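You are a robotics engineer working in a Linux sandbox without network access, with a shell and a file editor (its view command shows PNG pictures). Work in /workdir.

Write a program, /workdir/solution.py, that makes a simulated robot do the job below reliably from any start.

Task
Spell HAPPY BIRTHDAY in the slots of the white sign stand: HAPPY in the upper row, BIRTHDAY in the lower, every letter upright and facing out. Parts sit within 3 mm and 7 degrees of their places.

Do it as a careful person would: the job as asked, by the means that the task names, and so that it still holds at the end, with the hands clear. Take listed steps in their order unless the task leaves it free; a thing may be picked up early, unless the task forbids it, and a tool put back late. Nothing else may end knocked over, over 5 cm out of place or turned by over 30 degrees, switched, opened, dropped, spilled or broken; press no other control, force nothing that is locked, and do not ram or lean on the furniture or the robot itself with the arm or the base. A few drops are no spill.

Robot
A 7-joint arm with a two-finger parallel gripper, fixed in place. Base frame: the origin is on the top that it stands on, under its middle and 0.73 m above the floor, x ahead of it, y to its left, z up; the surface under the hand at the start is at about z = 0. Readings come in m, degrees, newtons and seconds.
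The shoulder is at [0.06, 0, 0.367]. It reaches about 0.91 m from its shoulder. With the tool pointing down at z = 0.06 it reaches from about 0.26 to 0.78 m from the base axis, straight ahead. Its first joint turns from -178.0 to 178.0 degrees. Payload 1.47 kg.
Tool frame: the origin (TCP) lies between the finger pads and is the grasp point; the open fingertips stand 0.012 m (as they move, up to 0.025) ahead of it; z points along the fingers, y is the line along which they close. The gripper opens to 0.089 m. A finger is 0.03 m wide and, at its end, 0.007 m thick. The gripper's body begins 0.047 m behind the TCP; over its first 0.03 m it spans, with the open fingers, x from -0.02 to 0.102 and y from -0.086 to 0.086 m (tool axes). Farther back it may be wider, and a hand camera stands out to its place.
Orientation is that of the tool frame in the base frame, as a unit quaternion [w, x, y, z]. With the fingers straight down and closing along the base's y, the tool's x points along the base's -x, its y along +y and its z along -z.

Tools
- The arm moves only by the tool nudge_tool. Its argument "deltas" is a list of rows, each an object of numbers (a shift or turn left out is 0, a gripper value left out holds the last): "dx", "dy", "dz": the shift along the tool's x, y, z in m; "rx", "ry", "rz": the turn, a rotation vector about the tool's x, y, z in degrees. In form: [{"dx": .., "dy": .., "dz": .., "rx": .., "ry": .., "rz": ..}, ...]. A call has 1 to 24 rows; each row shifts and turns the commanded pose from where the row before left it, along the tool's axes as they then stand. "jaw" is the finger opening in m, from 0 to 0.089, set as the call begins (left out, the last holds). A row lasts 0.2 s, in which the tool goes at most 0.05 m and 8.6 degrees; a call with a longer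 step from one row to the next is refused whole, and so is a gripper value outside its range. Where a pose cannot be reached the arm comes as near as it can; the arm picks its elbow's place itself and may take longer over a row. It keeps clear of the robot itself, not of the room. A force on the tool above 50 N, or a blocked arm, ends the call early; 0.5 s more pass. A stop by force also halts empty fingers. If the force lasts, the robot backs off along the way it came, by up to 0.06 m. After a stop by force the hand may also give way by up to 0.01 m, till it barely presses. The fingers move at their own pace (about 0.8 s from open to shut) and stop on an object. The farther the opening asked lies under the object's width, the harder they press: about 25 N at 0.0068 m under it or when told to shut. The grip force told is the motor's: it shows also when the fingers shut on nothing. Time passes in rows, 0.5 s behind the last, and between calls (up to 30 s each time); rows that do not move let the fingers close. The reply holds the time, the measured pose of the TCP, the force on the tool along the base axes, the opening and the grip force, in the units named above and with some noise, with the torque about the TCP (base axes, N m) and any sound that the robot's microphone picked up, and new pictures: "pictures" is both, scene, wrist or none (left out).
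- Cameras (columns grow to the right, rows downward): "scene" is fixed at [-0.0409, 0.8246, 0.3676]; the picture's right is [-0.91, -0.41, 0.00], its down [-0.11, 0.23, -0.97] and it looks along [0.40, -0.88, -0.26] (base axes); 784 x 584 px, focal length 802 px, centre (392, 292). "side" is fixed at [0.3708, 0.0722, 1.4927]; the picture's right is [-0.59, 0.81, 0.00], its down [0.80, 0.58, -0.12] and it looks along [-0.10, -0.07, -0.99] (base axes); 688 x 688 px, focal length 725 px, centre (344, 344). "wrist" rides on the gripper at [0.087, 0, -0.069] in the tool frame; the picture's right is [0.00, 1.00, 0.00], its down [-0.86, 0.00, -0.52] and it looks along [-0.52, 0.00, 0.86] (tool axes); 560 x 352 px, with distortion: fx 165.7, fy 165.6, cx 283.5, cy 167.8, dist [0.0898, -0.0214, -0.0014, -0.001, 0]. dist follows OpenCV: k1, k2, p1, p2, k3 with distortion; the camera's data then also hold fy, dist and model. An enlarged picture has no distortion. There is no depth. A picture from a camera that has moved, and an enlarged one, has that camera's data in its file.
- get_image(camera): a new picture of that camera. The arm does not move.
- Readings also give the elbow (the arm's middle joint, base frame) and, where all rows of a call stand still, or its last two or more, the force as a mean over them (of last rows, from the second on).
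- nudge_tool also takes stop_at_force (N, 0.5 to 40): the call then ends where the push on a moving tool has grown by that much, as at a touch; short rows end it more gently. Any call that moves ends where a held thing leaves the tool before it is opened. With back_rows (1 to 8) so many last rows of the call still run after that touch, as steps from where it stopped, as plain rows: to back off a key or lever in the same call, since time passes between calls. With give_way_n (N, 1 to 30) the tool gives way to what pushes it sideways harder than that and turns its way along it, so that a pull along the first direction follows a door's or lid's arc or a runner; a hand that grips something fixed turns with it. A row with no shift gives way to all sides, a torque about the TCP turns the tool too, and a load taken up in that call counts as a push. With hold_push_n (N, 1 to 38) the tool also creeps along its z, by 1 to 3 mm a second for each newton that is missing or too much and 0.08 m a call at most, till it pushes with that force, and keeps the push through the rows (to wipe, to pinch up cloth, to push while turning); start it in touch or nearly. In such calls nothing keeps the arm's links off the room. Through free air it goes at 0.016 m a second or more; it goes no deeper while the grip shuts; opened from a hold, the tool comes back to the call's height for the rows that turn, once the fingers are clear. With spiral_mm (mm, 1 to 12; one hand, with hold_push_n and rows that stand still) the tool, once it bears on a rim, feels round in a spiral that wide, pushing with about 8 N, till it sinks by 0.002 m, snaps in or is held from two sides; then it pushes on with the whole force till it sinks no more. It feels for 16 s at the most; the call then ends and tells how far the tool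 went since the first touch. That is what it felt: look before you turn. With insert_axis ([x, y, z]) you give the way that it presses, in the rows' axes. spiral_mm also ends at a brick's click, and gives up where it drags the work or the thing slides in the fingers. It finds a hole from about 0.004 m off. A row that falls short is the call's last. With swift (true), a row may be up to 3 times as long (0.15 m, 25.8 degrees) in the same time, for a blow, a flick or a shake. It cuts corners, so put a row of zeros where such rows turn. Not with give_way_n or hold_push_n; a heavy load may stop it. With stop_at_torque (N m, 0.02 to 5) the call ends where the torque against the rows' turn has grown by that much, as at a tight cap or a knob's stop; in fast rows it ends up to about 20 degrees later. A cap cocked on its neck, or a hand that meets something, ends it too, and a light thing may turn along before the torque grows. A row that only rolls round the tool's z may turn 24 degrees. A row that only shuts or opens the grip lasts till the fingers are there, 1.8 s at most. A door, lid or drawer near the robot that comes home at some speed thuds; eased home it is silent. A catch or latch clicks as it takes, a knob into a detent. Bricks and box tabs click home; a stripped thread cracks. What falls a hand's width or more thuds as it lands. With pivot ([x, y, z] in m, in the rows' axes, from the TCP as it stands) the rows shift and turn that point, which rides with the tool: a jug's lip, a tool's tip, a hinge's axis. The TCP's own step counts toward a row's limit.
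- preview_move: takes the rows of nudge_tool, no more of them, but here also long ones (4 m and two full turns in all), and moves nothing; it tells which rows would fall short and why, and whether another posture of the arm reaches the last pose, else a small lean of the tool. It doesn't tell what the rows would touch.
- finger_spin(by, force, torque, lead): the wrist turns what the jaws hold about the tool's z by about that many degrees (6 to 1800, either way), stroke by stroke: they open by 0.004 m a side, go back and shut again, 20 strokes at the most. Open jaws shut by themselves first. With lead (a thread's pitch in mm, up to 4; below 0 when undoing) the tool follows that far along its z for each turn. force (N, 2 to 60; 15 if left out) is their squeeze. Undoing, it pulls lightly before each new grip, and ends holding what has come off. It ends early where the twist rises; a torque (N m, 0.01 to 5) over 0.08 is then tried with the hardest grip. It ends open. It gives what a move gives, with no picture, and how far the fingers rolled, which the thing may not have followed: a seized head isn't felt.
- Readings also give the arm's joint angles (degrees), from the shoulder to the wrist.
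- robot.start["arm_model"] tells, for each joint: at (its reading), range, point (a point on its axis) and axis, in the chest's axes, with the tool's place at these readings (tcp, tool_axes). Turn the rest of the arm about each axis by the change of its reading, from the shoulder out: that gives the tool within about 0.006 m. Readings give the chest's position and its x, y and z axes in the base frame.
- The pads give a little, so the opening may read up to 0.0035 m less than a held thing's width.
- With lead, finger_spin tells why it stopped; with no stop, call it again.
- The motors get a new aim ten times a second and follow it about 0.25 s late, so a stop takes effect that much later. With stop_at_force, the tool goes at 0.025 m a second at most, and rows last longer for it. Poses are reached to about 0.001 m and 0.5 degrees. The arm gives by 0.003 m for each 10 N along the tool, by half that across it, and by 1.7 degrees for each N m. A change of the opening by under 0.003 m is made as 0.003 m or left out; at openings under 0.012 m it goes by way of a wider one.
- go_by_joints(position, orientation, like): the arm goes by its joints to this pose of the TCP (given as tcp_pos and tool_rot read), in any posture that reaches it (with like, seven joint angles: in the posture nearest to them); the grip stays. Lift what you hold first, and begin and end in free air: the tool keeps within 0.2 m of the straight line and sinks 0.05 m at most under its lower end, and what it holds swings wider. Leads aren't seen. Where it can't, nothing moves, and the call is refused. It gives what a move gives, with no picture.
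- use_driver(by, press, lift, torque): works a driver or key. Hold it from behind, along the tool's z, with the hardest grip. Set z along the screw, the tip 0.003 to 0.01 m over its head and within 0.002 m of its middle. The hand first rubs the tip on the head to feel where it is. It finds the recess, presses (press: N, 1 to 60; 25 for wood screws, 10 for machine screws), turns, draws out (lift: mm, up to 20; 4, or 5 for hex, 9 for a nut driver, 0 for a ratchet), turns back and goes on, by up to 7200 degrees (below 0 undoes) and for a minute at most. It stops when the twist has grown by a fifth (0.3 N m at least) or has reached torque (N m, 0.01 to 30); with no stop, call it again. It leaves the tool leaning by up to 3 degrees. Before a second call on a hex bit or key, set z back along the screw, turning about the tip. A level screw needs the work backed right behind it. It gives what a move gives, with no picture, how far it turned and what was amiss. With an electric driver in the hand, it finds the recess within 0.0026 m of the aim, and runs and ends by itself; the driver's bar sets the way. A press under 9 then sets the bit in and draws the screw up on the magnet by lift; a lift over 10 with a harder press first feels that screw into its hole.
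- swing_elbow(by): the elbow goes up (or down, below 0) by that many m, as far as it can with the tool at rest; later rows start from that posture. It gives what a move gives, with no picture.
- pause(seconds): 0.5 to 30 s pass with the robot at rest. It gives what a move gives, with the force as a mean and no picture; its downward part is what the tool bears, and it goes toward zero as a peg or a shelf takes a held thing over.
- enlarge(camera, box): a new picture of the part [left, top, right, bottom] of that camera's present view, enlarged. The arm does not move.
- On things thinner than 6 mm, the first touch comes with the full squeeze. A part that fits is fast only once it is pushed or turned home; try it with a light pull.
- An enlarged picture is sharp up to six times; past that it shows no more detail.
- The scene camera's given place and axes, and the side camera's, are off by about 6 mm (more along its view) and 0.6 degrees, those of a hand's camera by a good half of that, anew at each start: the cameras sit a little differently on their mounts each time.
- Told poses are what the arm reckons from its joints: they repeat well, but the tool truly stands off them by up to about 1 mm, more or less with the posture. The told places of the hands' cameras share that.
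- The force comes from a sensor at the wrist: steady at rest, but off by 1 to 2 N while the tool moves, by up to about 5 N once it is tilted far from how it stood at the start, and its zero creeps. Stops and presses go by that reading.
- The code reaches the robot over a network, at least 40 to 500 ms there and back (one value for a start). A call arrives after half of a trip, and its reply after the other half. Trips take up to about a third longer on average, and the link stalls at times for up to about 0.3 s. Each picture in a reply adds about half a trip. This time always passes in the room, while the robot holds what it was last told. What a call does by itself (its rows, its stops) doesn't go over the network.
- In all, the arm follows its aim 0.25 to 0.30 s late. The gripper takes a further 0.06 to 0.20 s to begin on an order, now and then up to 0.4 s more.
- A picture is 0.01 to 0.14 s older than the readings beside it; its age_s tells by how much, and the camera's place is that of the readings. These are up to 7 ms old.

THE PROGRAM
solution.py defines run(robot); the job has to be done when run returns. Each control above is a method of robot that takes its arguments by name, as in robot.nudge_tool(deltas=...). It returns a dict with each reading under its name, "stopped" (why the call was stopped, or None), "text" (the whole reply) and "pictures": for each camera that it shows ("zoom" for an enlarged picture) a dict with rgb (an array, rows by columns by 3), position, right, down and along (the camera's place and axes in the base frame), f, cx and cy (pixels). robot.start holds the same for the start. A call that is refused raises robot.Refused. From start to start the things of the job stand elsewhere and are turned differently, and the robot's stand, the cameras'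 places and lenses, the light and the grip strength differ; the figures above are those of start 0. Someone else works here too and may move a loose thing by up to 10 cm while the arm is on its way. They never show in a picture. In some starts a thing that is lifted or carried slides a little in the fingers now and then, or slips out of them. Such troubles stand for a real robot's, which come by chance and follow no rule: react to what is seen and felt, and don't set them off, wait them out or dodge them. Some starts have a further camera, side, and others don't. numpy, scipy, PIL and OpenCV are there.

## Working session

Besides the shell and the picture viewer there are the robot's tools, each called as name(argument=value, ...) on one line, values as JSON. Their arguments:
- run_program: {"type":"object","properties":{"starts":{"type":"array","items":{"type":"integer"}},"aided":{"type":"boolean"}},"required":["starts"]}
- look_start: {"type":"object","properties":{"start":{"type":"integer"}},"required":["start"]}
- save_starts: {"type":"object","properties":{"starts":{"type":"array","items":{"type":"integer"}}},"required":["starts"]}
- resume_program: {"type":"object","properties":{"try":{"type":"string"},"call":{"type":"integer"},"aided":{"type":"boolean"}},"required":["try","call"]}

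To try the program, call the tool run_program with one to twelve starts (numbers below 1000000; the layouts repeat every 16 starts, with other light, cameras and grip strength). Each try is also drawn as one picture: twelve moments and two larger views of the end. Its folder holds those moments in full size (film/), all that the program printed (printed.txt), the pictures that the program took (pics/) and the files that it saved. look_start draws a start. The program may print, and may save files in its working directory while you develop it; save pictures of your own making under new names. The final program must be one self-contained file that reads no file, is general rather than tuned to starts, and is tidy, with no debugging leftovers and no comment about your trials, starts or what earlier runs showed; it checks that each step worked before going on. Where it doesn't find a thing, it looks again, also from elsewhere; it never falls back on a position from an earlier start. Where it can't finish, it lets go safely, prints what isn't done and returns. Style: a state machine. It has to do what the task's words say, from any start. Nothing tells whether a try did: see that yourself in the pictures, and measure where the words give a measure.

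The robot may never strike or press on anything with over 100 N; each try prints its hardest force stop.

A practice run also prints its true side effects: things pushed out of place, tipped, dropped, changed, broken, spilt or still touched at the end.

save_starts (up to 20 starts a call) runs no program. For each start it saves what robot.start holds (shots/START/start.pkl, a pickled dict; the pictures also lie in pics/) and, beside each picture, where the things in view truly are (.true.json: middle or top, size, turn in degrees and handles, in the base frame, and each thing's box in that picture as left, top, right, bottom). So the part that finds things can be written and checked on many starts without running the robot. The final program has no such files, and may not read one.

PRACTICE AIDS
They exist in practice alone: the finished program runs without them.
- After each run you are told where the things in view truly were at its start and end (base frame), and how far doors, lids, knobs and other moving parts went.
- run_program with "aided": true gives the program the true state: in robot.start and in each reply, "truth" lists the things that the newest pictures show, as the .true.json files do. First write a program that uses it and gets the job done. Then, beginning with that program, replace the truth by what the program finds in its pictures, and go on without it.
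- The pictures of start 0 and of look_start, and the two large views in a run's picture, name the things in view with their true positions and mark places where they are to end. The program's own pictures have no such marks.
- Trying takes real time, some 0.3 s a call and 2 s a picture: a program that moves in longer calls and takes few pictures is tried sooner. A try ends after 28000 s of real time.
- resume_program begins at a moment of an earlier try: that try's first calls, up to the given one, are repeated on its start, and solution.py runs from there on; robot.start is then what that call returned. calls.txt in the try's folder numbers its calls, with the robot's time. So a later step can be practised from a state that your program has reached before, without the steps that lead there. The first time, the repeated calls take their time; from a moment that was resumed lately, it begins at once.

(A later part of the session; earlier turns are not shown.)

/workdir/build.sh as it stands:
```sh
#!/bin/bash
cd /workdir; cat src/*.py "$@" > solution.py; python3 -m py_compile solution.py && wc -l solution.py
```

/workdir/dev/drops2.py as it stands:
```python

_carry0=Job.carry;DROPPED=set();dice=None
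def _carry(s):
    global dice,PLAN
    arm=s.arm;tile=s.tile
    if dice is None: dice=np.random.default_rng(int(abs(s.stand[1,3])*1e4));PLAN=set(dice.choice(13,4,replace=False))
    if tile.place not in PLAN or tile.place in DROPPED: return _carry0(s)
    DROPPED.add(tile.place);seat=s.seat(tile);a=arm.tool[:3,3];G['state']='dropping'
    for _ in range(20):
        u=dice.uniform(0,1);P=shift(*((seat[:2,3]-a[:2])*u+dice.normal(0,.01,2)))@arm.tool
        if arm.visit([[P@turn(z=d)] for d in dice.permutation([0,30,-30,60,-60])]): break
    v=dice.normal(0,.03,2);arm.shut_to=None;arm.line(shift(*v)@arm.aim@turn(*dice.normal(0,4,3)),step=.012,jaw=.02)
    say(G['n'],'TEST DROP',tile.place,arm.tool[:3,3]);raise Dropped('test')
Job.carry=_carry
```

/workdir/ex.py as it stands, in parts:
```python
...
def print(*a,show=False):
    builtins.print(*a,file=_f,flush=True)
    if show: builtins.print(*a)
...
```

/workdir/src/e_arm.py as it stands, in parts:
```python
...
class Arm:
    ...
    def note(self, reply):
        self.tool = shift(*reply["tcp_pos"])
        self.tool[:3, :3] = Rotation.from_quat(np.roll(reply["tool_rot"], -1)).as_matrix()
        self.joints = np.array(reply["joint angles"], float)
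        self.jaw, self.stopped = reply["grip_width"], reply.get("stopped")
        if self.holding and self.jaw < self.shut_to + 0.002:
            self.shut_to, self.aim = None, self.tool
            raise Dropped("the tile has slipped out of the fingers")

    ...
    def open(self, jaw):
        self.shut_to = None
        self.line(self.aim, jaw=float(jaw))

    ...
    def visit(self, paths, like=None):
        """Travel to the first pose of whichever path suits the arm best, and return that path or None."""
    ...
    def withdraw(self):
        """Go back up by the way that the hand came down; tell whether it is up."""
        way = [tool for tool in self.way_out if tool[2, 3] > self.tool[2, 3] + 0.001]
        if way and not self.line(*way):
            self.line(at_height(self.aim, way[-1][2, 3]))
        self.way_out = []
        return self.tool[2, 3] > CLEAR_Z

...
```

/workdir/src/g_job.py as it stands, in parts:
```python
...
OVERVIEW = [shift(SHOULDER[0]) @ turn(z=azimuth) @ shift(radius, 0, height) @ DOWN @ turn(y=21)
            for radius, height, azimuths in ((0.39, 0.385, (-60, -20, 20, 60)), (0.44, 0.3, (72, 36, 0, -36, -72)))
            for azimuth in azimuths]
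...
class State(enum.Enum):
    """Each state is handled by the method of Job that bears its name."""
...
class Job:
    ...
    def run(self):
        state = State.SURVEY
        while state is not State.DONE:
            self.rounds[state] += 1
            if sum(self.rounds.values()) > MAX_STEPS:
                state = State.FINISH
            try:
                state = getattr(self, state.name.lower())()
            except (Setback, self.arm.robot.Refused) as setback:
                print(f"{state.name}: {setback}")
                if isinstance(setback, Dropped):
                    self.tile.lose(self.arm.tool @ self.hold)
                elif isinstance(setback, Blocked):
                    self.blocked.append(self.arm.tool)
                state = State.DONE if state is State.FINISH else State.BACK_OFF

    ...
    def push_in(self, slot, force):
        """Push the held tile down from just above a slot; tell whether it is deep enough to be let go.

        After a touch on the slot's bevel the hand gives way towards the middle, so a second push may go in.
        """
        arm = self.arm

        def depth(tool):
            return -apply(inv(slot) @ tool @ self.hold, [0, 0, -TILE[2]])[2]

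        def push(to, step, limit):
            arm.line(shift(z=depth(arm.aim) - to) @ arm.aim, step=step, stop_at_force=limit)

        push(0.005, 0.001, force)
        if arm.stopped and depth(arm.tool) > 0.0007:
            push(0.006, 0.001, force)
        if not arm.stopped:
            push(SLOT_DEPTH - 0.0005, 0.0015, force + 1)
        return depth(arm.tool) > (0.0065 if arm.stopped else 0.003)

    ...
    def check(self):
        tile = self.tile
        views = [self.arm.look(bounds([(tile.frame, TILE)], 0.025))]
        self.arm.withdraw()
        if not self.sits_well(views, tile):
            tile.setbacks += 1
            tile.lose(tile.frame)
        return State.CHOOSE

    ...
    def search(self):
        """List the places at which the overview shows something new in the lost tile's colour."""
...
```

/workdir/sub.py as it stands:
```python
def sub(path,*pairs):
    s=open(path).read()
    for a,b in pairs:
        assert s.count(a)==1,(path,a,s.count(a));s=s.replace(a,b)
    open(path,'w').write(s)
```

```bash
cd /workdir && python3 - <<'EOF'
import re
for r in (3,39):
    L=open('runs/028_start%d/log.txt'%r).read().split('\n')
    for i,l in enumerate(L):
        if l.startswith('TRIAL') and 'False' in l:
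            nx=[x for x in L[i+1:i+4] if 'letter' in x][0]
            F=[re.search(r'F (\[.*?\])',x)[1] for x in L[i-3:i] if 'nudge' in x]
            print(l[6:].split(']')[0],re.search(r'moved (\[.*?\])',nx)[1],*F)
EOF
```

```text
0 0 [False [ 0.3  0.  -0.2  0.   0.3  0. ] [-0.4, 0.1, 0.0]
1 2 [False, True [ 0.1 -0.1 -0.1  0.  -0.   0. ] [-0.3, -0.2, -0.5] [0.2, -0.2, -0.3]
1 0 [False, False, False [-0.1 -0.   0.   0.   0.  -0. ] [-0.5, 0.0, 1.0] [-0.9, -0.3, 1.0] [-0.4, -0.1, 0.0]
2 1 [False, True [ 0.   0.  -0.   0.  -0.3  0.1] [0.0, -0.2, -0.1] [0.1, -0.2, 0.1]
3 0 [False, True [ 0.1 -0.   0.   0.1 -0.1  0.1] [0.0, -0.3, 0.3] [-0.3, -0.2, -0.2]
3 1 [False, False, False [-0.1 -0.1 -0.   0.  -0.1  0. ] [-0.3, -0.6, 0.2] [-0.4, -0.7, -0.3] [0.0, -0.9, -0.5]
3 2 [False, False, False [ 0.1  0.1  0.1  0.  -0.   0. ] [-0.5, -0.6, 0.1] [-0.1, -0.7, 0.1] [-0.4, -0.2, 0.6]
4 2 [False, True [ 0.5  0.1  0.4 -0.1  0.7 -0.1] [0.6, -1.2, -0.7] [0.1, -0.7, -0.1]
4 1 [False, True [-0.  -0.  -0.1  0.  -0.   0. ] [-0.1, -0.2, -0.5] [-0.3, -0.2, -0.1]
5 1 [False, True [ 0.   0.   0.1 -0.1  0.1 -0. ] [-0.2, -0.2, -0.3] [0.0, -0.1, 0.0]
8 1 [False, False, False [-0.   0.1  0.  -0.1 -0.1 -0. ] [-0.6, 0.0, 0.7] [-0.4, -0.1, 0.2] [-0.3, -0.2, 0.3]
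8 0 [False, True [-0.   0.   0.  -0.   0.1 -0. ] [-0.4, -0.2, -0.2] [-0.3, -0.2, -0.3]
9 0 [False, False, False [-0.1  0.  -0.  -0.1 -0.3 -0. ] [-0.5, 0.1, 0.3] [-0.4, 0.0, 0.4] [-0.6, 0.0, 0.5]
12 1 [False, True [-0.2 -0.  -0.1 -0.   0.1  0. ] [-0.5, -1.1, -0.7] [-0.2, -0.1, -0.2]
0 0 [False, True [-0.2  0.1 -0.1 -0.2 -0.2 -0.1] [0.2, 0.3, -0.1] [0.1, -0.3, -0.2]
1 2 [False, True [-0.1  0.   0.  -0.1  0.2  0.1] [-0.2, -0.1, -0.4] [-0.2, 0.0, -0.1]
1 0 [False, False, False [-0.6 -0.   0.9  0.1 -0.6  0. ] [-0.3, 0.2, -0.3] [-0.1, 0.2, 0.1] [-0.1, 0.2, 0.2]
1 1 [False [ 0.6 -0.  -0.7  0.   0.4  0. ] [0.0, 0.0, 2.8]
2 1 [False, True [-0.6  0.2 -0.8 -0.3 -0.8 -0.1] [-0.2, -0.8, -0.5] [-0.4, -2.4, 0.4]
3 1 [False, False, False [-0.1  0.1 -0.1  0.1 -0.  -0.1] [-0.5, 0.0, -0.3] [-0.4, 0.1, -0.2] [-0.3, 0.1, -0.3]
5 1 [False, False, False [-0.   0.  -0.   0.1  0.1  0.1] [-0.5, 0.5, 0.0] [-0.4, 0.3, -0.4] [-0.3, 0.3, -0.3]
5 0 [False, True [-0.5  0.1 -0.7  0.2 -0.3  0.1] [0.3, 0.0, -0.3] [0.1, 0.1, -0.4]
6 2 [False, False, False [ 0.   0.   0.1 -0.  -0.1  0. ] [-0.4, 0.4, -0.4] [-0.4, 0.3, -0.3] [-0.4, 0.3, -0.4]
8 1 [False, False, False [-0.  0. -0. -0.  0.  0.] [-0.2, -0.3, 0.3] [-0.2, -0.3, 0.2] [-0.1, -0.3, 0.3]
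8 2 [False, False, False [-0.   0.   0.  -0.1 -0.   0. ] [0.0, 0.2, 0.2] [-0.1, 0.2, 0.3] [-0.1, 0.2, 0.2]
8 0 [False, False, False [-0.   0.  -0.  -0.  -0.1  0. ] [-0.4, -0.2, 0.3] [-0.1, 0.0, 0.2] [-0.1, -0.2, 0.1]
11 1 [False, False, False [-0.  -0.1 -0.   0.1 -0.2  0.1] [0.2, -0.5, 0.5] [0.3, -0.5, 0.4] [0.2, -0.5, 0.3]
12 2 [False, True [ 0.1  0.1  0.1 -0.1  0.   0. ] [0.6, -2.0, -0.2] [0.7, -1.0, 0.4]
```

```bash
cd /workdir && cat > /tmp/e4.py <<'EOF'
from sub import sub
sub('src/e_arm.py',("""self.jaw, self.stopped = reply["grip_width"], reply.get("stopped")""","""self.jaw, self.push, self.stopped = reply["grip_width"], reply["ft_force"][2], reply.get("stopped")"""))
sub('src/g_job.py',
("""        arm = self.arm

        def depth(tool):""","""        arm, unloaded = self.arm, self.arm.push

        def depth(tool):"""),
("if arm.stopped and depth(arm.tool) > 0.0007:","if arm.stopped and depth(arm.tool) > 0.0007 and arm.push < unloaded + 2:"),
("except (Setback, self.arm.robot.Refused) as setback:","except (Setback, ValueError, self.arm.robot.Refused) as setback:"))
EOF
python3 /tmp/e4.py && ./build.sh && awk 'length>120{print FILENAME": "FNR}' solution.py; python3 -m pyflakes solution.py 2>&1 | head
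```

```text
1801 solution.py
python3.13: No module named pyflakes
```

run_program(starts=[48,53,58,63], aided=false)

```text
start 48: the program ran to its end; ended at 760 s after 369 calls; force stops 0; side effects: none; picture: runs/029_start48/film.png
truly, at the start (base frame, m): sign stand middle [0.365, -0.072, 0.033], turned 56.0 degrees; letter tile middle [0.28, -0.416, 0.035], turned -92.0 degrees; letter tile middle [0.265, 0.147, 0.035], turned -90.0 degrees; letter tile middle [0.375, 0.333, 0.035], turned 90.0 degrees; letter tile middle [0.393, -0.359, 0.035], turned -92.0 degrees; letter tile middle [0.285, -0.293, 0.035], turned -92.0 degrees; letter tile middle [0.388, -0.483, 0.035], turned -92.0 degrees; letter tile middle [0.265, 0.271, 0.035], turned -90.0 degrees; letter tile middle [0.375, 0.209, 0.035], turned -90.0 degrees; letter tile middle [0.265, 0.333, 0.035], turned 90.0 degrees; letter tile middle [0.375, 0.147, 0.035], turned -90.0 degrees; letter tile middle [0.39, -0.421, 0.035], turned -92.0 degrees; letter tile middle [0.278, -0.478, 0.035], turned -92.0 degrees; letter tile middle [0.375, 0.271, 0.035], turned -90.0 degrees; spare letter middle [0.395, -0.297, 0.035], turned -92.0 degrees; spare letter middle [0.283, -0.355, 0.035], turned -92.0 degrees
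truly, at the end (base frame, m): sign stand middle [0.365, -0.072, 0.033], turned 56.0 degrees; letter tile middle [0.301, -0.113, 0.08], turned 55.0 degrees; letter tile middle [0.441, -0.017, 0.038], turned 56.0 degrees; letter tile middle [0.36, -0.026, 0.08], turned 56.0 degrees; letter tile middle [0.34, -0.055, 0.08], turned 55.0 degrees; letter tile middle [0.38, 0.003, 0.08], turned 55.0 degrees; letter tile middle [0.322, -0.19, 0.038], turned 56.0 degrees; letter tile middle [0.342, -0.162, 0.038], turned 56.0 degrees; letter tile middle [0.361, -0.132, 0.038], turned 55.0 degrees; letter tile middle [0.381, -0.103, 0.038], turned 55.0 degrees; letter tile middle [0.4, -0.075, 0.038], turned 56.0 degrees; letter tile middle [0.421, -0.046, 0.038], turned 56.0 degrees; letter tile middle [0.32, -0.083, 0.08], turned 55.0 degrees; letter tile middle [0.46, 0.012, 0.038], turned 56.0 degrees; favour jar lid middle [0.565, 0.0, 0.081], turned 90.0 degrees; favour jar middle [0.565, 0.0, 0.043], turned 90.0 degrees
CARRY: the tile has slipped out of the fingers

start 53: the program ran to its end; ended at 1128 s after 583 calls; force stops 0; side effects: none; picture: runs/029_start53/film.png
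truly, at the start (base frame, m): sign stand middle [0.224, 0.289, 0.033], turned -90.0 degrees; letter tile middle [0.299, -0.053, 0.035], turned -99.0 degrees; letter tile middle [0.265, 0.497, 0.035], turned -90.0 degrees; letter tile middle [0.375, 0.683, 0.035], turned 90.0 degrees; letter tile middle [0.417, -0.01, 0.035], turned -99.0 degrees; letter tile middle [0.319, 0.069, 0.035], turned -99.0 degrees; letter tile middle [0.397, -0.132, 0.035], turned -99.0 degrees; letter tile middle [0.265, 0.621, 0.035], turned -90.0 degrees; letter tile middle [0.375, 0.559, 0.035], turned -90.0 degrees; letter tile middle [0.265, 0.683, 0.035], turned 90.0 degrees; letter tile middle [0.375, 0.497, 0.035], turned -90.0 degrees; letter tile middle [0.407, -0.071, 0.035], turned -99.0 degrees; letter tile middle [0.288, -0.114, 0.035], turned -99.0 degrees; letter tile middle [0.375, 0.621, 0.035], turned -90.0 degrees; spare letter middle [0.427, 0.051, 0.035], turned -99.0 degrees; spare letter middle [0.309, 0.008, 0.035], turned -99.0 degrees
truly, at the end (base frame, m): sign stand middle [0.224, 0.289, 0.033], turned -90.0 degrees; letter tile middle [0.193, 0.271, 0.038], turned -89.0 degrees; letter tile middle [0.254, 0.324, 0.08], turned -89.0 degrees; letter tile middle [0.254, 0.254, 0.08], turned -90.0 degrees; letter tile middle [0.254, 0.29, 0.08], turned -90.0 degrees; letter tile middle [0.254, 0.22, 0.08], turned -89.0 degrees; letter tile middle [0.193, 0.412, 0.038], turned -89.0 degrees; letter tile middle [0.193, 0.377, 0.038], turned -89.0 degrees; letter tile middle [0.193, 0.342, 0.038], turned -90.0 degrees; letter tile middle [0.194, 0.307, 0.038], turned -89.0 degrees; letter tile middle [0.254, 0.359, 0.08], turned -89.0 degrees; letter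 tile middle [0.194, 0.237, 0.038], turned -90.0 degrees; letter tile middle [0.193, 0.202, 0.038], turned -90.0 degrees; letter tile middle [0.193, 0.167, 0.038], turned -90.0 degrees; spare letter middle [0.265, 0.559, 0.035], turned -90.0 degrees; spare letter middle [0.309, 0.008, 0.035], turned -99.0 degrees
CARRY: the tile has slipped out of the fingers
PUT_DOWN: the tile has slipped out of the fingers

start 58: the program ran to its end; ended at 989 s after 530 calls; force stops 0; side effects: none; picture: runs/029_start58/film.png
truly, at the start (base frame, m): sign stand middle [0.261, -0.3, 0.033], turned -28.0 degrees; letter tile middle [0.282, -0.625, 0.035], turned -113.0 degrees; letter tile middle [0.324, -0.112, 0.037], turned -82.0 degrees; letter tile middle [0.408, 0.087, 0.04], turned 98.0 degrees; letter tile middle [0.407, -0.611, 0.035], turned -113.0 degrees; letter tile middle [0.33, -0.511, 0.035], turned -113.0 degrees; letter tile middle [0.359, -0.725, 0.035], turned -113.0 degrees; letter tile middle [0.307, 0.011, 0.037], turned -82.0 degrees; letter tile middle [0.424, -0.036, 0.04], turned -82.0 degrees; letter tile middle [0.299, 0.073, 0.037], turned 98.0 degrees; letter tile middle [0.433, -0.097, 0.04], turned -82.0 degrees; letter tile middle [0.383, -0.668, 0.035], turned -113.0 degrees; letter tile middle [0.258, -0.682, 0.035], turned -113.0 degrees; letter tile middle [0.416, 0.026, 0.04], turned -82.0 degrees; favour jar lid middle [0.565, -0.25, 0.081], turned 90.0 degrees; kraft party bag middle [0.582, -0.099, 0.06]
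truly, at the end (base frame, m): sign stand middle [0.261, -0.3, 0.033], turned -28.0 degrees; letter tile middle [0.212, -0.24, 0.08], turned -28.0 degrees; letter tile middle [0.243, -0.256, 0.08], turned -28.0 degrees; letter tile middle [0.305, -0.289, 0.08], turned -28.0 degrees; letter tile middle [0.274, -0.272, 0.08], turned -28.0 degrees; letter tile middle [0.337, -0.305, 0.08], turned -28.0 degrees; letter tile middle [0.138, -0.271, 0.038], turned -28.0 degrees; letter tile middle [0.169, -0.287, 0.038], turned -28.0 degrees; letter tile middle [0.2, -0.302, 0.038], turned -28.0 degrees; letter tile middle [0.231, -0.319, 0.038], turned -28.0 degrees; letter tile middle [0.262, -0.335, 0.038], turned -28.0 degrees; letter tile middle [0.293, -0.351, 0.038], turned -28.0 degrees; letter tile middle [0.323, -0.368, 0.038], turned -28.0 degrees; letter tile middle [0.355, -0.383, 0.038], turned -28.0 degrees; spare letter middle [0.306, -0.568, 0.035], turned -113.0 degrees; spare letter middle [0.431, -0.553, 0.035], turned -113.0 degrees
CARRY: the tile has slipped out of the fingers

start 63: the program ran to its end; ended at 557 s after 277 calls; force stops 0; side effects: none; picture: runs/029_start63/film.png
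truly, at the start (base frame, m): sign stand middle [0.351, 0.078, 0.033], turned 136.0 degrees; letter tile middle [0.287, -0.256, 0.035], turned -91.0 degrees; letter tile middle [0.28, 0.287, 0.035], turned -91.0 degrees; letter tile middle [0.394, 0.47, 0.035], turned 89.0 degrees; letter tile middle [0.398, -0.196, 0.035], turned -91.0 degrees; letter tile middle [0.29, -0.132, 0.035], turned -91.0 degrees; letter tile middle [0.396, -0.32, 0.035], turned -91.0 degrees; letter tile middle [0.283, 0.411, 0.035], turned -91.0 degrees; letter tile middle [0.391, 0.346, 0.035], turned -91.0 degrees; letter tile middle [0.284, 0.473, 0.035], turned 89.0 degrees; letter tile middle [0.39, 0.284, 0.035], turned -91.0 degrees; letter tile middle [0.397, -0.258, 0.035], turned -91.0 degrees; letter tile middle [0.286, -0.318, 0.035], turned -91.0 degrees; letter tile middle [0.393, 0.408, 0.035], turned -91.0 degrees; spare letter middle [0.4, -0.134, 0.035], turned -91.0 degrees; right letter board middle [0.368, -0.226, 0.01], turned -91.0 degrees
truly, at the end (base frame, m): sign stand middle [0.351, 0.078, 0.033], turned 136.0 degrees; letter tile middle [0.38, 0.007, 0.08], turned 136.0 degrees; letter tile middle [0.355, 0.031, 0.08], turned 136.0 degrees; letter tile middle [0.305, 0.08, 0.08], turned 136.0 degrees; letter tile middle [0.33, 0.056, 0.08], turned 135.0 degrees; letter tile middle [0.28, 0.104, 0.08], turned 136.0 degrees; letter tile middle [0.46, 0.014, 0.038], turned 136.0 degrees; letter tile middle [0.435, 0.038, 0.038], turned 135.0 degrees; letter tile middle [0.411, 0.063, 0.038], turned 136.0 degrees; letter tile middle [0.386, 0.087, 0.038], turned 136.0 degrees; letter tile middle [0.361, 0.112, 0.038], turned 136.0 degrees; letter tile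 middle [0.335, 0.137, 0.038], turned 136.0 degrees; letter tile middle [0.311, 0.161, 0.038], turned 135.0 degrees; letter tile middle [0.285, 0.185, 0.038], turned 136.0 degrees; favour jar lid middle [0.565, 0.15, 0.081], turned 90.0 degrees; favour jar middle [0.565, 0.15, 0.043], turned 90.0 degrees
```

View /workdir/runs/029_start53/film.png

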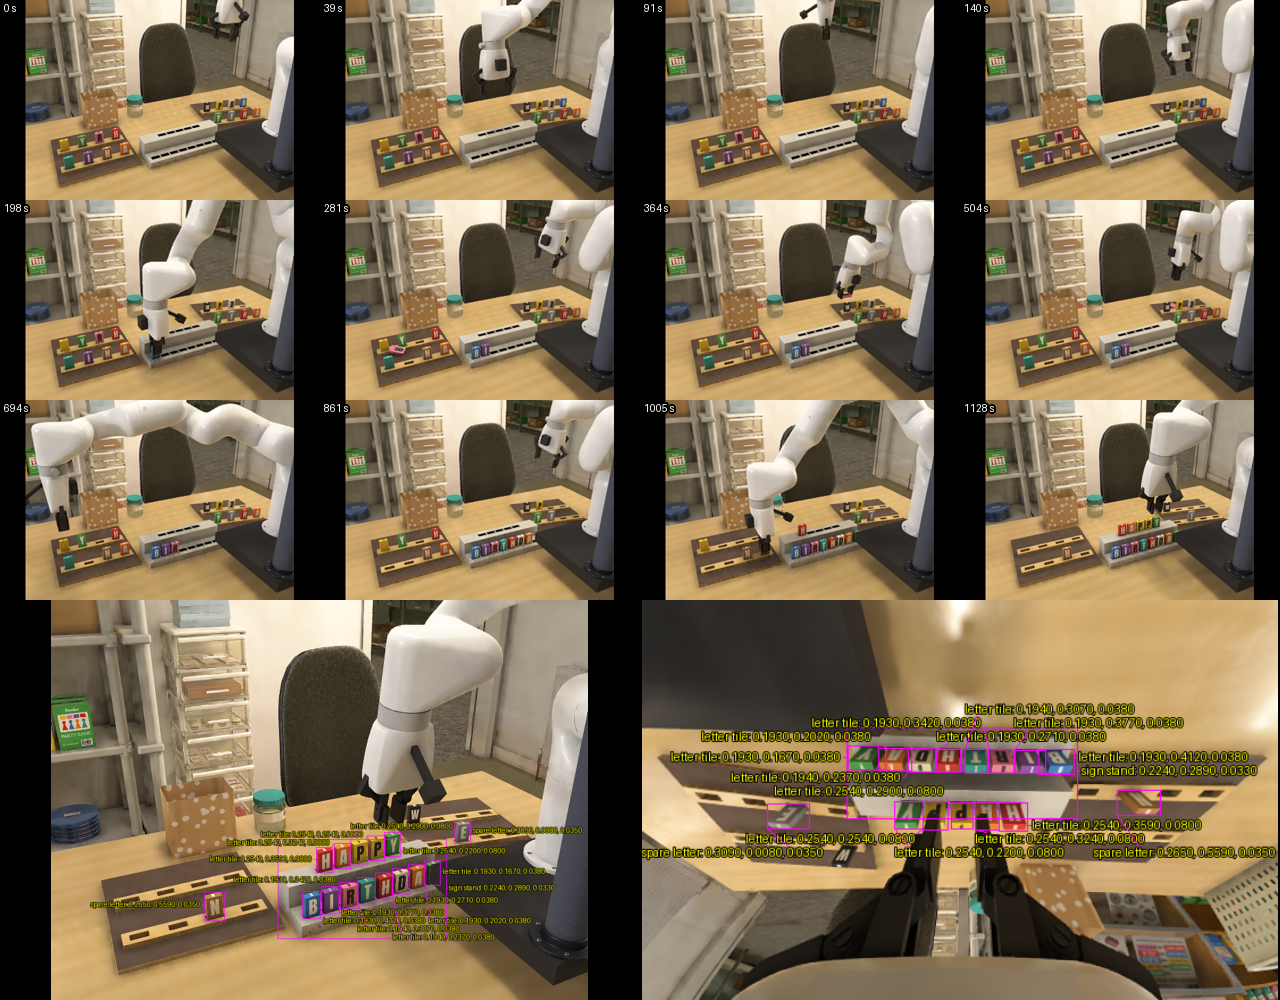

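```bash
cd /workdir; ls runs/029_start53 runs/029_start53/film; ls runs/029_start53/pics | tail -3; cp solution.py v/solution_029.py
```

```text
runs/029_start53:
calls.txt
film
film.png
pics
printed.txt
solution.py

runs/029_start53/film:
00_0s.png
01_39s.png
02_91s.png
03_140s.png
04_198s.png
05_281s.png
06_364s.png
07_504s.png
08_694s.png
09_861s.png
10_1005s.png
11_1128s.png
636_zoom.png
638_zoom.json
638_zoom.png
```

```bash
cd /workdir && cat > /tmp/e5.py <<'EOF'
from sub import sub
sub('src/g_job.py',("""        self.arm.withdraw()
        return State.DONE
""","""        if self.arm.withdraw():
            self.arm.visit([[tool] for tool in OVERVIEW[1:3]])
        return State.DONE
"""))
EOF
python3 /tmp/e5.py && ./build.sh dev/log.py dev/drops2.py
```

```text
1872 solution.py
```

run_program(starts=[64,65,66,68,69,70,71,74], aided=true)

```text
start 64: the program ran to its end; ended at 1608 s after 776 calls; force stops 0; side effects: none; picture: runs/030_start64/film.png
truly, at the start (base frame, m): sign stand middle [0.365, -0.072, 0.033], turned 56.0 degrees; letter tile middle [0.28, -0.416, 0.035], turned -92.0 degrees; letter tile middle [0.265, 0.147, 0.035], turned -90.0 degrees; letter tile middle [0.375, 0.333, 0.035], turned 90.0 degrees; letter tile middle [0.393, -0.359, 0.035], turned -92.0 degrees; letter tile middle [0.285, -0.293, 0.035], turned -92.0 degrees; letter tile middle [0.388, -0.483, 0.035], turned -92.0 degrees; letter tile middle [0.265, 0.271, 0.035], turned -90.0 degrees; letter tile middle [0.375, 0.209, 0.035], turned -90.0 degrees; letter tile middle [0.265, 0.333, 0.035], turned 90.0 degrees; letter tile middle [0.375, 0.147, 0.035], turned -90.0 degrees; letter tile middle [0.39, -0.421, 0.035], turned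 -92.0 degrees; letter tile middle [0.278, -0.478, 0.035], turned -92.0 degrees; letter tile middle [0.375, 0.271, 0.035], turned -90.0 degrees; kraft party bag middle [0.565, 0.16, 0.059]; favour jar lid middle [0.565, 0.0, 0.081], turned 90.0 degrees
truly, at the end (base frame, m): sign stand middle [0.365, -0.072, 0.033], turned 56.0 degrees; letter tile middle [0.301, -0.113, 0.08], turned 56.0 degrees; letter tile middle [0.44, -0.018, 0.038], turned 56.0 degrees; letter tile middle [0.36, -0.026, 0.08], turned 56.0 degrees; letter tile middle [0.34, -0.055, 0.08], turned 56.0 degrees; letter tile middle [0.38, 0.003, 0.08], turned 56.0 degrees; letter tile middle [0.322, -0.19, 0.038], turned 56.0 degrees; letter tile middle [0.342, -0.162, 0.038], turned 56.0 degrees; letter tile middle [0.361, -0.133, 0.038], turned 56.0 degrees; letter tile middle [0.381, -0.104, 0.038], turned 56.0 degrees; letter tile middle [0.401, -0.075, 0.038], turned 56.0 degrees; letter tile middle [0.42, -0.046, 0.038], turned 56.0 degrees; letter tile middle [0.321, -0.084, 0.08], turned 56.0 degrees; letter tile middle [0.46, 0.012, 0.038], turned 56.0 degrees; favour jar lid middle [0.568, -0.001, 0.081], turned 89.0 degrees; spare letter middle [0.395, -0.297, 0.035], turned -92.0 degrees
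CARRY: test
CARRY: test
CARRY: test
  !! 482 pick 7 Blocked the way down is blocked [0.54 0.05 0.1 ]
PICK: the way down is blocked
  !! 485 pick 7 Blocked the way down is blocked [0.55 0.04 0.11]
PICK: the way down is blocked
CARRY: test
end 776 1608.2 13 [5, 1, 1, 1]

start 65: the program ran to its end; ended at 1361 s after 611 calls; force stops 0; side effects: none; picture: runs/030_start65/film.png
truly, at the start (base frame, m): sign stand middle [0.433, 0.049, 0.033], turned -58.0 degrees; letter tile middle [0.175, -0.261, 0.035], turned -118.0 degrees; letter tile middle [0.548, 0.172, 0.035], turned -136.0 degrees; letter tile middle [0.758, 0.223, 0.035], turned 44.0 degrees; letter tile middle [0.302, -0.258, 0.035], turned -118.0 degrees; letter tile middle [0.234, -0.152, 0.035], turned -118.0 degrees; letter tile middle [0.242, -0.367, 0.035], turned -118.0 degrees; letter tile middle [0.637, 0.259, 0.035], turned -136.0 degrees; letter tile middle [0.669, 0.137, 0.035], turned -136.0 degrees; letter tile middle [0.681, 0.302, 0.035], turned 44.0 degrees; letter tile middle [0.625, 0.093, 0.035], turned -136.0 degrees; letter tile middle [0.272, -0.313, 0.035], turned -118.0 degrees; letter tile middle [0.146, -0.315, 0.035], turned -118.0 degrees; letter tile middle [0.713, 0.18, 0.035], turned -136.0 degrees; spare letter middle [0.592, 0.215, 0.035], turned -136.0 degrees; favour jar lid middle [0.647, -0.152, 0.081], turned 45.0 degrees
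truly, at the end (base frame, m): sign stand middle [0.433, 0.049, 0.033], turned -58.0 degrees; letter tile middle [0.422, 0.124, 0.08], turned -59.0 degrees; letter tile middle [0.453, -0.042, 0.038], turned -58.0 degrees; letter tile middle [0.477, 0.034, 0.08], turned -58.0 degrees; letter tile middle [0.459, 0.065, 0.08], turned -59.0 degrees; letter tile middle [0.496, 0.004, 0.08], turned -58.0 degrees; letter tile middle [0.343, 0.136, 0.038], turned -59.0 degrees; letter tile middle [0.361, 0.107, 0.038], turned -58.0 degrees; letter tile middle [0.379, 0.077, 0.038], turned -59.0 degrees; letter tile middle [0.398, 0.048, 0.038], turned -59.0 degrees; letter tile middle [0.416, 0.018, 0.038], turned -58.0 degrees; letter tile middle [0.435, -0.012, 0.038], turned -58.0 degrees; letter tile middle [0.44, 0.094, 0.08], turned -58.0 degrees; letter tile middle [0.472, -0.072, 0.038], turned -59.0 degrees; spare letter middle [0.331, -0.204, 0.035], turned -118.0 degrees; favour jar lid middle [0.647, -0.152, 0.081], turned 45.0 degrees
CARRY: test
CARRY: test
CARRY: test
CARRY: test
end 611 1360.8 13 [1, 1, 1, 1]

start 66: the program ran to its end; ended at 1694 s after 825 calls; force stops 0; side effects: none; picture: runs/030_start66/film.png
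truly, at the start (base frame, m): sign stand middle [0.311, -0.068, 0.033], turned -8.0 degrees; letter tile middle [0.273, -0.462, 0.035], turned -91.0 degrees; letter tile middle [0.284, 0.08, 0.035], turned -82.0 degrees; letter tile middle [0.368, 0.28, 0.035], turned 98.0 degrees; letter tile middle [0.384, -0.402, 0.035], turned -91.0 degrees; letter tile middle [0.276, -0.338, 0.035], turned -91.0 degrees; letter tile middle [0.382, -0.526, 0.035], turned -91.0 degrees; letter tile middle [0.267, 0.203, 0.035], turned -82.0 degrees; letter tile middle [0.384, 0.157, 0.035], turned -82.0 degrees; letter tile middle [0.259, 0.265, 0.035], turned 98.0 degrees; letter tile middle [0.393, 0.095, 0.035], turned -82.0 degrees; letter tile middle [0.383, -0.464, 0.035], turned -91.0 degrees; letter tile middle [0.272, -0.524, 0.035], turned -91.0 degrees; letter tile middle [0.376, 0.218, 0.035], turned -82.0 degrees; spare letter middle [0.386, -0.34, 0.035], turned -91.0 degrees; spare letter middle [0.274, -0.4, 0.035], turned -91.0 degrees
truly, at the end (base frame, m): sign stand middle [0.311, -0.068, 0.033], turned -8.0 degrees; letter tile middle [0.246, -0.028, 0.08], turned -9.0 degrees; letter tile middle [0.281, -0.033, 0.08], turned -9.0 degrees; letter tile middle [0.351, -0.043, 0.08], turned -9.0 degrees; letter tile middle [0.315, -0.038, 0.08], turned -9.0 degrees; letter tile middle [0.385, -0.049, 0.08], turned -9.0 degrees; letter tile middle [0.186, -0.081, 0.038], turned -9.0 degrees; letter tile middle [0.22, -0.085, 0.038], turned -8.0 degrees; letter tile middle [0.255, -0.091, 0.038], turned -9.0 degrees; letter tile middle [0.151, 0.013, 0.006], turned -47.0 degrees; letter tile middle [0.324, -0.101, 0.038], turned -9.0 degrees; letter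 tile middle [0.359, -0.107, 0.038], turned -9.0 degrees; letter tile middle [0.393, -0.112, 0.038], turned -9.0 degrees; letter tile middle [0.427, -0.117, 0.038], turned -8.0 degrees; favour jar lid middle [0.565, -0.05, 0.081], turned 90.0 degrees; favour jar middle [0.565, -0.05, 0.043], turned 90.0 degrees
CARRY: test
  !! 276 make_room 3 Setback there is no room to grip the T [ 0.19 -0.04  0.16]
MAKE_ROOM: there is no room to grip the T
  !! 286 carry 4 Dropped the tile has slipped out of the fingers [ 0.32 -0.1   0.13]
CARRY: the tile has slipped out of the fingers
  !! 425 make_room 3 Setback there is no room to grip the T [ 0.43 -0.12  0.19]
MAKE_ROOM: there is no room to grip the T
CARRY: test
CARRY: test
CARRY: test
Not done: the T, letter 4 of BIRTHDAY, is not known to be in its slot.
end 825 1694.4 12 [1, 1, 9, 1, 1]

start 68: the program ran to its end; ended at 2378 s after 988 calls; force stops 0; side effects: none; picture: runs/030_start68/film.png
truly, at the start (base frame, m): sign stand middle [0.219, -0.168, 0.033], turned -94.0 degrees; letter tile middle [0.31, -0.515, 0.035], turned -91.0 degrees; letter tile middle [0.265, 0.047, 0.035], turned -90.0 degrees; letter tile middle [0.375, 0.233, 0.035], turned 90.0 degrees; letter tile middle [0.42, -0.454, 0.035], turned -91.0 degrees; letter tile middle [0.311, -0.391, 0.035], turned -91.0 degrees; letter tile middle [0.419, -0.578, 0.035], turned -91.0 degrees; letter tile middle [0.265, 0.171, 0.035], turned -90.0 degrees; letter tile middle [0.375, 0.109, 0.035], turned -90.0 degrees; letter tile middle [0.265, 0.233, 0.035], turned 90.0 degrees; letter tile middle [0.375, 0.047, 0.035], turned -90.0 degrees; letter tile middle [0.42, -0.516, 0.035], turned -91.0 degrees; letter tile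 middle [0.309, -0.577, 0.035], turned -91.0 degrees; letter tile middle [0.375, 0.171, 0.035], turned -90.0 degrees; spare letter middle [0.31, -0.453, 0.035], turned -91.0 degrees; spare letter middle [0.421, -0.392, 0.035], turned -91.0 degrees
truly, at the end (base frame, m): sign stand middle [0.219, -0.168, 0.033], turned -94.0 degrees; letter tile middle [0.253, -0.1, 0.08], turned -93.0 degrees; letter tile middle [0.183, -0.253, 0.038], turned -93.0 degrees; letter tile middle [0.246, -0.204, 0.08], turned -94.0 degrees; letter tile middle [0.248, -0.17, 0.08], turned -94.0 degrees; letter tile middle [0.245, -0.24, 0.08], turned -93.0 degrees; letter tile middle [0.195, -0.044, 0.038], turned -93.0 degrees; letter tile middle [0.193, -0.079, 0.038], turned -93.0 degrees; letter tile middle [0.191, -0.114, 0.038], turned -94.0 degrees; letter tile middle [0.189, -0.148, 0.038], turned -93.0 degrees; letter tile middle [0.187, -0.184, 0.038], turned -93.0 degrees; letter tile middle [0.185, -0.219, 0.038], turned -93.0 degrees; letter tile middle [0.251, -0.135, 0.08], turned -93.0 degrees; letter tile middle [0.18, -0.288, 0.038], turned -93.0 degrees; favour jar lid middle [0.565, -0.1, 0.081], turned 90.0 degrees; favour jar middle [0.565, -0.1, 0.043], turned 90.0 degrees
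  !! 129 insert 0 Setback the slot of the B is not where it was thought to be [ 0.19 -0.04  0.13]
INSERT: the slot of the B is not where it was thought to be
CARRY: test
CARRY: test
CARRY: test
CARRY: test
end 988 2377.3 13 [1, 1, 3, 1, 2, 1]

start 69: the program ran to its end; ended at 1467 s after 695 calls; force stops 0; side effects: none; picture: runs/030_start69/film.png
truly, at the start (base frame, m): sign stand middle [0.224, 0.289, 0.033], turned -90.0 degrees; letter tile middle [0.299, -0.053, 0.035], turned -99.0 degrees; letter tile middle [0.265, 0.497, 0.035], turned -90.0 degrees; letter tile middle [0.375, 0.683, 0.035], turned 90.0 degrees; letter tile middle [0.417, -0.01, 0.035], turned -99.0 degrees; letter tile middle [0.319, 0.069, 0.035], turned -99.0 degrees; letter tile middle [0.397, -0.132, 0.035], turned -99.0 degrees; letter tile middle [0.265, 0.621, 0.035], turned -90.0 degrees; letter tile middle [0.375, 0.559, 0.035], turned -90.0 degrees; letter tile middle [0.265, 0.683, 0.035], turned 90.0 degrees; letter tile middle [0.375, 0.497, 0.035], turned -90.0 degrees; letter tile middle [0.407, -0.071, 0.035], turned -99.0 degrees; letter tile middle [0.288, -0.114, 0.035], turned -99.0 degrees; letter tile middle [0.375, 0.621, 0.035], turned -90.0 degrees; favour jar lid middle [0.565, 0.35, 0.081], turned 90.0 degrees; favour jar middle [0.565, 0.35, 0.043], turned 90.0 degrees
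truly, at the end (base frame, m): sign stand middle [0.224, 0.289, 0.033], turned -90.0 degrees; letter tile middle [0.254, 0.36, 0.08], turned -90.0 degrees; letter tile middle [0.193, 0.201, 0.038], turned -90.0 degrees; letter tile middle [0.254, 0.254, 0.08], turned -90.0 degrees; letter tile middle [0.255, 0.29, 0.08], turned -90.0 degrees; letter tile middle [0.254, 0.219, 0.08], turned -90.0 degrees; letter tile middle [0.193, 0.411, 0.038], turned -90.0 degrees; letter tile middle [0.193, 0.377, 0.038], turned -90.0 degrees; letter tile middle [0.193, 0.342, 0.038], turned -90.0 degrees; letter tile middle [0.194, 0.307, 0.038], turned -90.0 degrees; letter tile middle [0.193, 0.272, 0.038], turned -90.0 degrees; letter tile middle [0.194, 0.237, 0.038], turned -90.0 degrees; letter tile middle [0.254, 0.325, 0.08], turned -90.0 degrees; letter tile middle [0.193, 0.167, 0.038], turned -90.0 degrees; right letter board middle [0.383, -0.035, 0.01], turned -99.0 degrees; spare letter middle [0.309, 0.008, 0.035], turned -99.0 degrees
CARRY: test
  !! 186 pick 5 Dropped the tile has slipped out of the fingers [ 0.41 -0.07  0.19]
PICK: the tile has slipped out of the fingers
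CARRY: test
CARRY: test
CARRY: test
end 695 1466.6 13 [1, 1, 1, 1, 1]

start 70: the program ran to its end; ended at 2129 s after 1027 calls; force stops 0; side effects: none; picture: runs/030_start70/film.png
truly, at the start (base frame, m): sign stand middle [0.331, -0.068, 0.033], turned -95.0 degrees; letter tile middle [0.282, -0.41, 0.035], turned -88.0 degrees; letter tile middle [0.269, 0.147, 0.035], turned -91.0 degrees; letter tile middle [0.382, 0.332, 0.035], turned 89.0 degrees; letter tile middle [0.391, -0.345, 0.035], turned -88.0 degrees; letter tile middle [0.279, -0.286, 0.035], turned -88.0 degrees; letter tile middle [0.394, -0.469, 0.035], turned -88.0 degrees; letter tile middle [0.271, 0.271, 0.035], turned -91.0 degrees; letter tile middle [0.38, 0.208, 0.035], turned -91.0 degrees; letter tile middle [0.272, 0.333, 0.035], turned 89.0 degrees; letter tile middle [0.379, 0.146, 0.035], turned -91.0 degrees; letter tile middle [0.392, -0.407, 0.035], turned -88.0 degrees; letter tile middle [0.284, -0.472, 0.035], turned -88.0 degrees; letter tile middle [0.381, 0.27, 0.035], turned -91.0 degrees; kraft party bag middle [0.565, 0.16, 0.059]; left letter board middle [0.351, 0.239, 0.01], turned -91.0 degrees
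truly, at the end (base frame, m): sign stand middle [0.331, -0.068, 0.033], turned -95.0 degrees; letter tile middle [0.367, -0.001, 0.08], turned -95.0 degrees; letter tile middle [0.364, -0.036, 0.08], turned -95.0 degrees; letter tile middle [0.358, -0.106, 0.08], turned -95.0 degrees; letter tile middle [0.361, -0.071, 0.08], turned -96.0 degrees; letter tile middle [0.355, -0.141, 0.08], turned -95.0 degrees; letter tile middle [0.312, 0.057, 0.038], turned -95.0 degrees; letter tile middle [0.309, 0.022, 0.038], turned -95.0 degrees; letter tile middle [0.306, -0.013, 0.038], turned -96.0 degrees; letter tile middle [0.302, -0.048, 0.038], turned -95.0 degrees; letter tile middle [0.299, -0.083, 0.038], turned -95.0 degrees; letter tile middle [0.295, -0.118, 0.038], turned -96.0 degrees; letter tile middle [0.292, -0.152, 0.038], turned -95.0 degrees; letter tile middle [0.289, -0.187, 0.038], turned -95.0 degrees; favour jar lid middle [0.565, 0.0, 0.081], turned 90.0 degrees; spare letter middle [0.389, -0.283, 0.035], turned -88.0 degrees
CARRY: test
  !! 120 pick 0 Blocked the fingers cannot get down to the tile [0.33 0.36 0.05]
PICK: the fingers cannot get down to the tile
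CARRY: test
CARRY: test
CARRY: test
  !! 713 put_down 3 Setback something lies where the T was to be put down [ 0.33 -0.37  0.1 ]
PUT_DOWN: something lies where the T was to be put down
  !! 719 put_down 3 Setback something lies where the T was to be put down [0.46 0.24 0.1 ]
PUT_DOWN: something lies where the T was to be put down
end 1027 2128.9 13 [2, 2, 1, 1, 1]

start 71: the program ran to its end; ended at 1595 s after 784 calls; force stops 0; side effects: none; picture: runs/030_start71/film.png
truly, at the start (base frame, m): sign stand middle [0.239, -0.223, 0.033], turned -95.0 degrees; letter tile middle [0.268, -0.576, 0.035], turned -88.0 degrees; letter tile middle [0.291, 0.0, 0.035], turned -90.0 degrees; letter tile middle [0.401, 0.186, 0.035], turned 90.0 degrees; letter tile middle [0.375, -0.51, 0.035], turned -88.0 degrees; letter tile middle [0.263, -0.452, 0.035], turned -88.0 degrees; letter tile middle [0.38, -0.634, 0.035], turned -88.0 degrees; letter tile middle [0.291, 0.124, 0.035], turned -90.0 degrees; letter tile middle [0.401, 0.062, 0.035], turned -90.0 degrees; letter tile middle [0.291, 0.186, 0.035], turned 90.0 degrees; letter tile middle [0.401, 0.0, 0.035], turned -90.0 degrees; letter tile middle [0.378, -0.572, 0.035], turned -88.0 degrees; letter tile middle [0.27, -0.638, 0.035], turned -88.0 degrees; letter tile middle [0.401, 0.124, 0.035], turned -90.0 degrees; spare letter middle [0.373, -0.448, 0.035], turned -88.0 degrees; spare letter middle [0.265, -0.514, 0.035], turned -88.0 degrees
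truly, at the end (base frame, m): sign stand middle [0.239, -0.223, 0.033], turned -95.0 degrees; letter tile middle [0.207, -0.238, 0.038], turned -95.0 degrees; letter tile middle [0.273, -0.191, 0.08], turned -95.0 degrees; letter tile middle [0.266, -0.261, 0.08], turned -95.0 degrees; letter tile middle [0.27, -0.226, 0.08], turned -95.0 degrees; letter tile middle [0.263, -0.295, 0.08], turned -95.0 degrees; letter tile middle [0.22, -0.098, 0.038], turned -95.0 degrees; letter tile middle [0.217, -0.132, 0.038], turned -95.0 degrees; letter tile middle [0.214, -0.168, 0.038], turned -95.0 degrees; letter tile middle [0.21, -0.203, 0.038], turned -96.0 degrees; letter tile middle [0.276, -0.156, 0.08], turned -96.0 degrees; letter tile middle [0.204, -0.273, 0.038], turned -96.0 degrees; letter tile middle [0.201, -0.307, 0.038], turned -95.0 degrees; letter tile middle [0.197, -0.342, 0.038], turned -96.0 degrees; favour jar lid middle [0.565, -0.15, 0.081], turned 90.0 degrees; favour jar middle [0.565, -0.15, 0.043], turned 90.0 degrees
CARRY: test
CARRY: test
  !! 341 put_down 2 Dropped the tile has slipped out of the fingers [0.44 0.17 0.14]
PUT_DOWN: the tile has slipped out of the fingers
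CARRY: test
CARRY: test
end 784 1594.8 13 [2, 1, 1, 1]

start 74: the program ran to its end; ended at 2176 s after 1011 calls; force stops 0; side effects: none; picture: runs/030_start74/film.png
truly, at the start (base frame, m): sign stand middle [0.261, -0.3, 0.033], turned -28.0 degrees; letter tile middle [0.282, -0.625, 0.035], turned -113.0 degrees; letter tile middle [0.324, -0.112, 0.037], turned -82.0 degrees; letter tile middle [0.408, 0.087, 0.04], turned 98.0 degrees; letter tile middle [0.407, -0.611, 0.035], turned -113.0 degrees; letter tile middle [0.33, -0.511, 0.035], turned -113.0 degrees; letter tile middle [0.359, -0.725, 0.035], turned -113.0 degrees; letter tile middle [0.307, 0.011, 0.037], turned -82.0 degrees; letter tile middle [0.424, -0.036, 0.04], turned -82.0 degrees; letter tile middle [0.299, 0.073, 0.037], turned 98.0 degrees; letter tile middle [0.433, -0.097, 0.04], turned -82.0 degrees; letter tile middle [0.383, -0.668, 0.035], turned -113.0 degrees; letter tile middle [0.258, -0.682, 0.035], turned -113.0 degrees; letter tile middle [0.416, 0.026, 0.04], turned -82.0 degrees; spare letter middle [0.306, -0.568, 0.035], turned -113.0 degrees; spare letter middle [0.431, -0.553, 0.035], turned -113.0 degrees
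truly, at the end (base frame, m): sign stand middle [0.261, -0.3, 0.033], turned -28.0 degrees; letter tile middle [0.213, -0.24, 0.08], turned -28.0 degrees; letter tile middle [0.243, -0.257, 0.08], turned -27.0 degrees; letter tile middle [0.306, -0.289, 0.08], turned -28.0 degrees; letter tile middle [0.274, -0.273, 0.08], turned -28.0 degrees; letter tile middle [0.337, -0.305, 0.08], turned -28.0 degrees; letter tile middle [0.138, -0.27, 0.038], turned -28.0 degrees; letter tile middle [0.168, -0.287, 0.038], turned -28.0 degrees; letter tile middle [0.199, -0.303, 0.038], turned -28.0 degrees; letter tile middle [0.23, -0.319, 0.038], turned -28.0 degrees; letter tile middle [0.262, -0.335, 0.038], turned -28.0 degrees; letter tile middle [0.293, -0.351, 0.038], turned -28.0 degrees; letter tile middle [0.324, -0.367, 0.038], turned -28.0 degrees; letter tile middle [0.355, -0.384, 0.038], turned -28.0 degrees; favour jar lid middle [0.565, -0.25, 0.081], turned 90.0 degrees; favour jar middle [0.565, -0.25, 0.043], turned 90.0 degrees
CARRY: test
CARRY: test
  !! 347 pick 8 Blocked the fingers cannot get down to the tile [0.48 0.11 0.06]
PICK: the fingers cannot get down to the tile
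CARRY: test
CARRY: test
end 1011 2175.8 13 [1, 2, 1, 3, 4]
```

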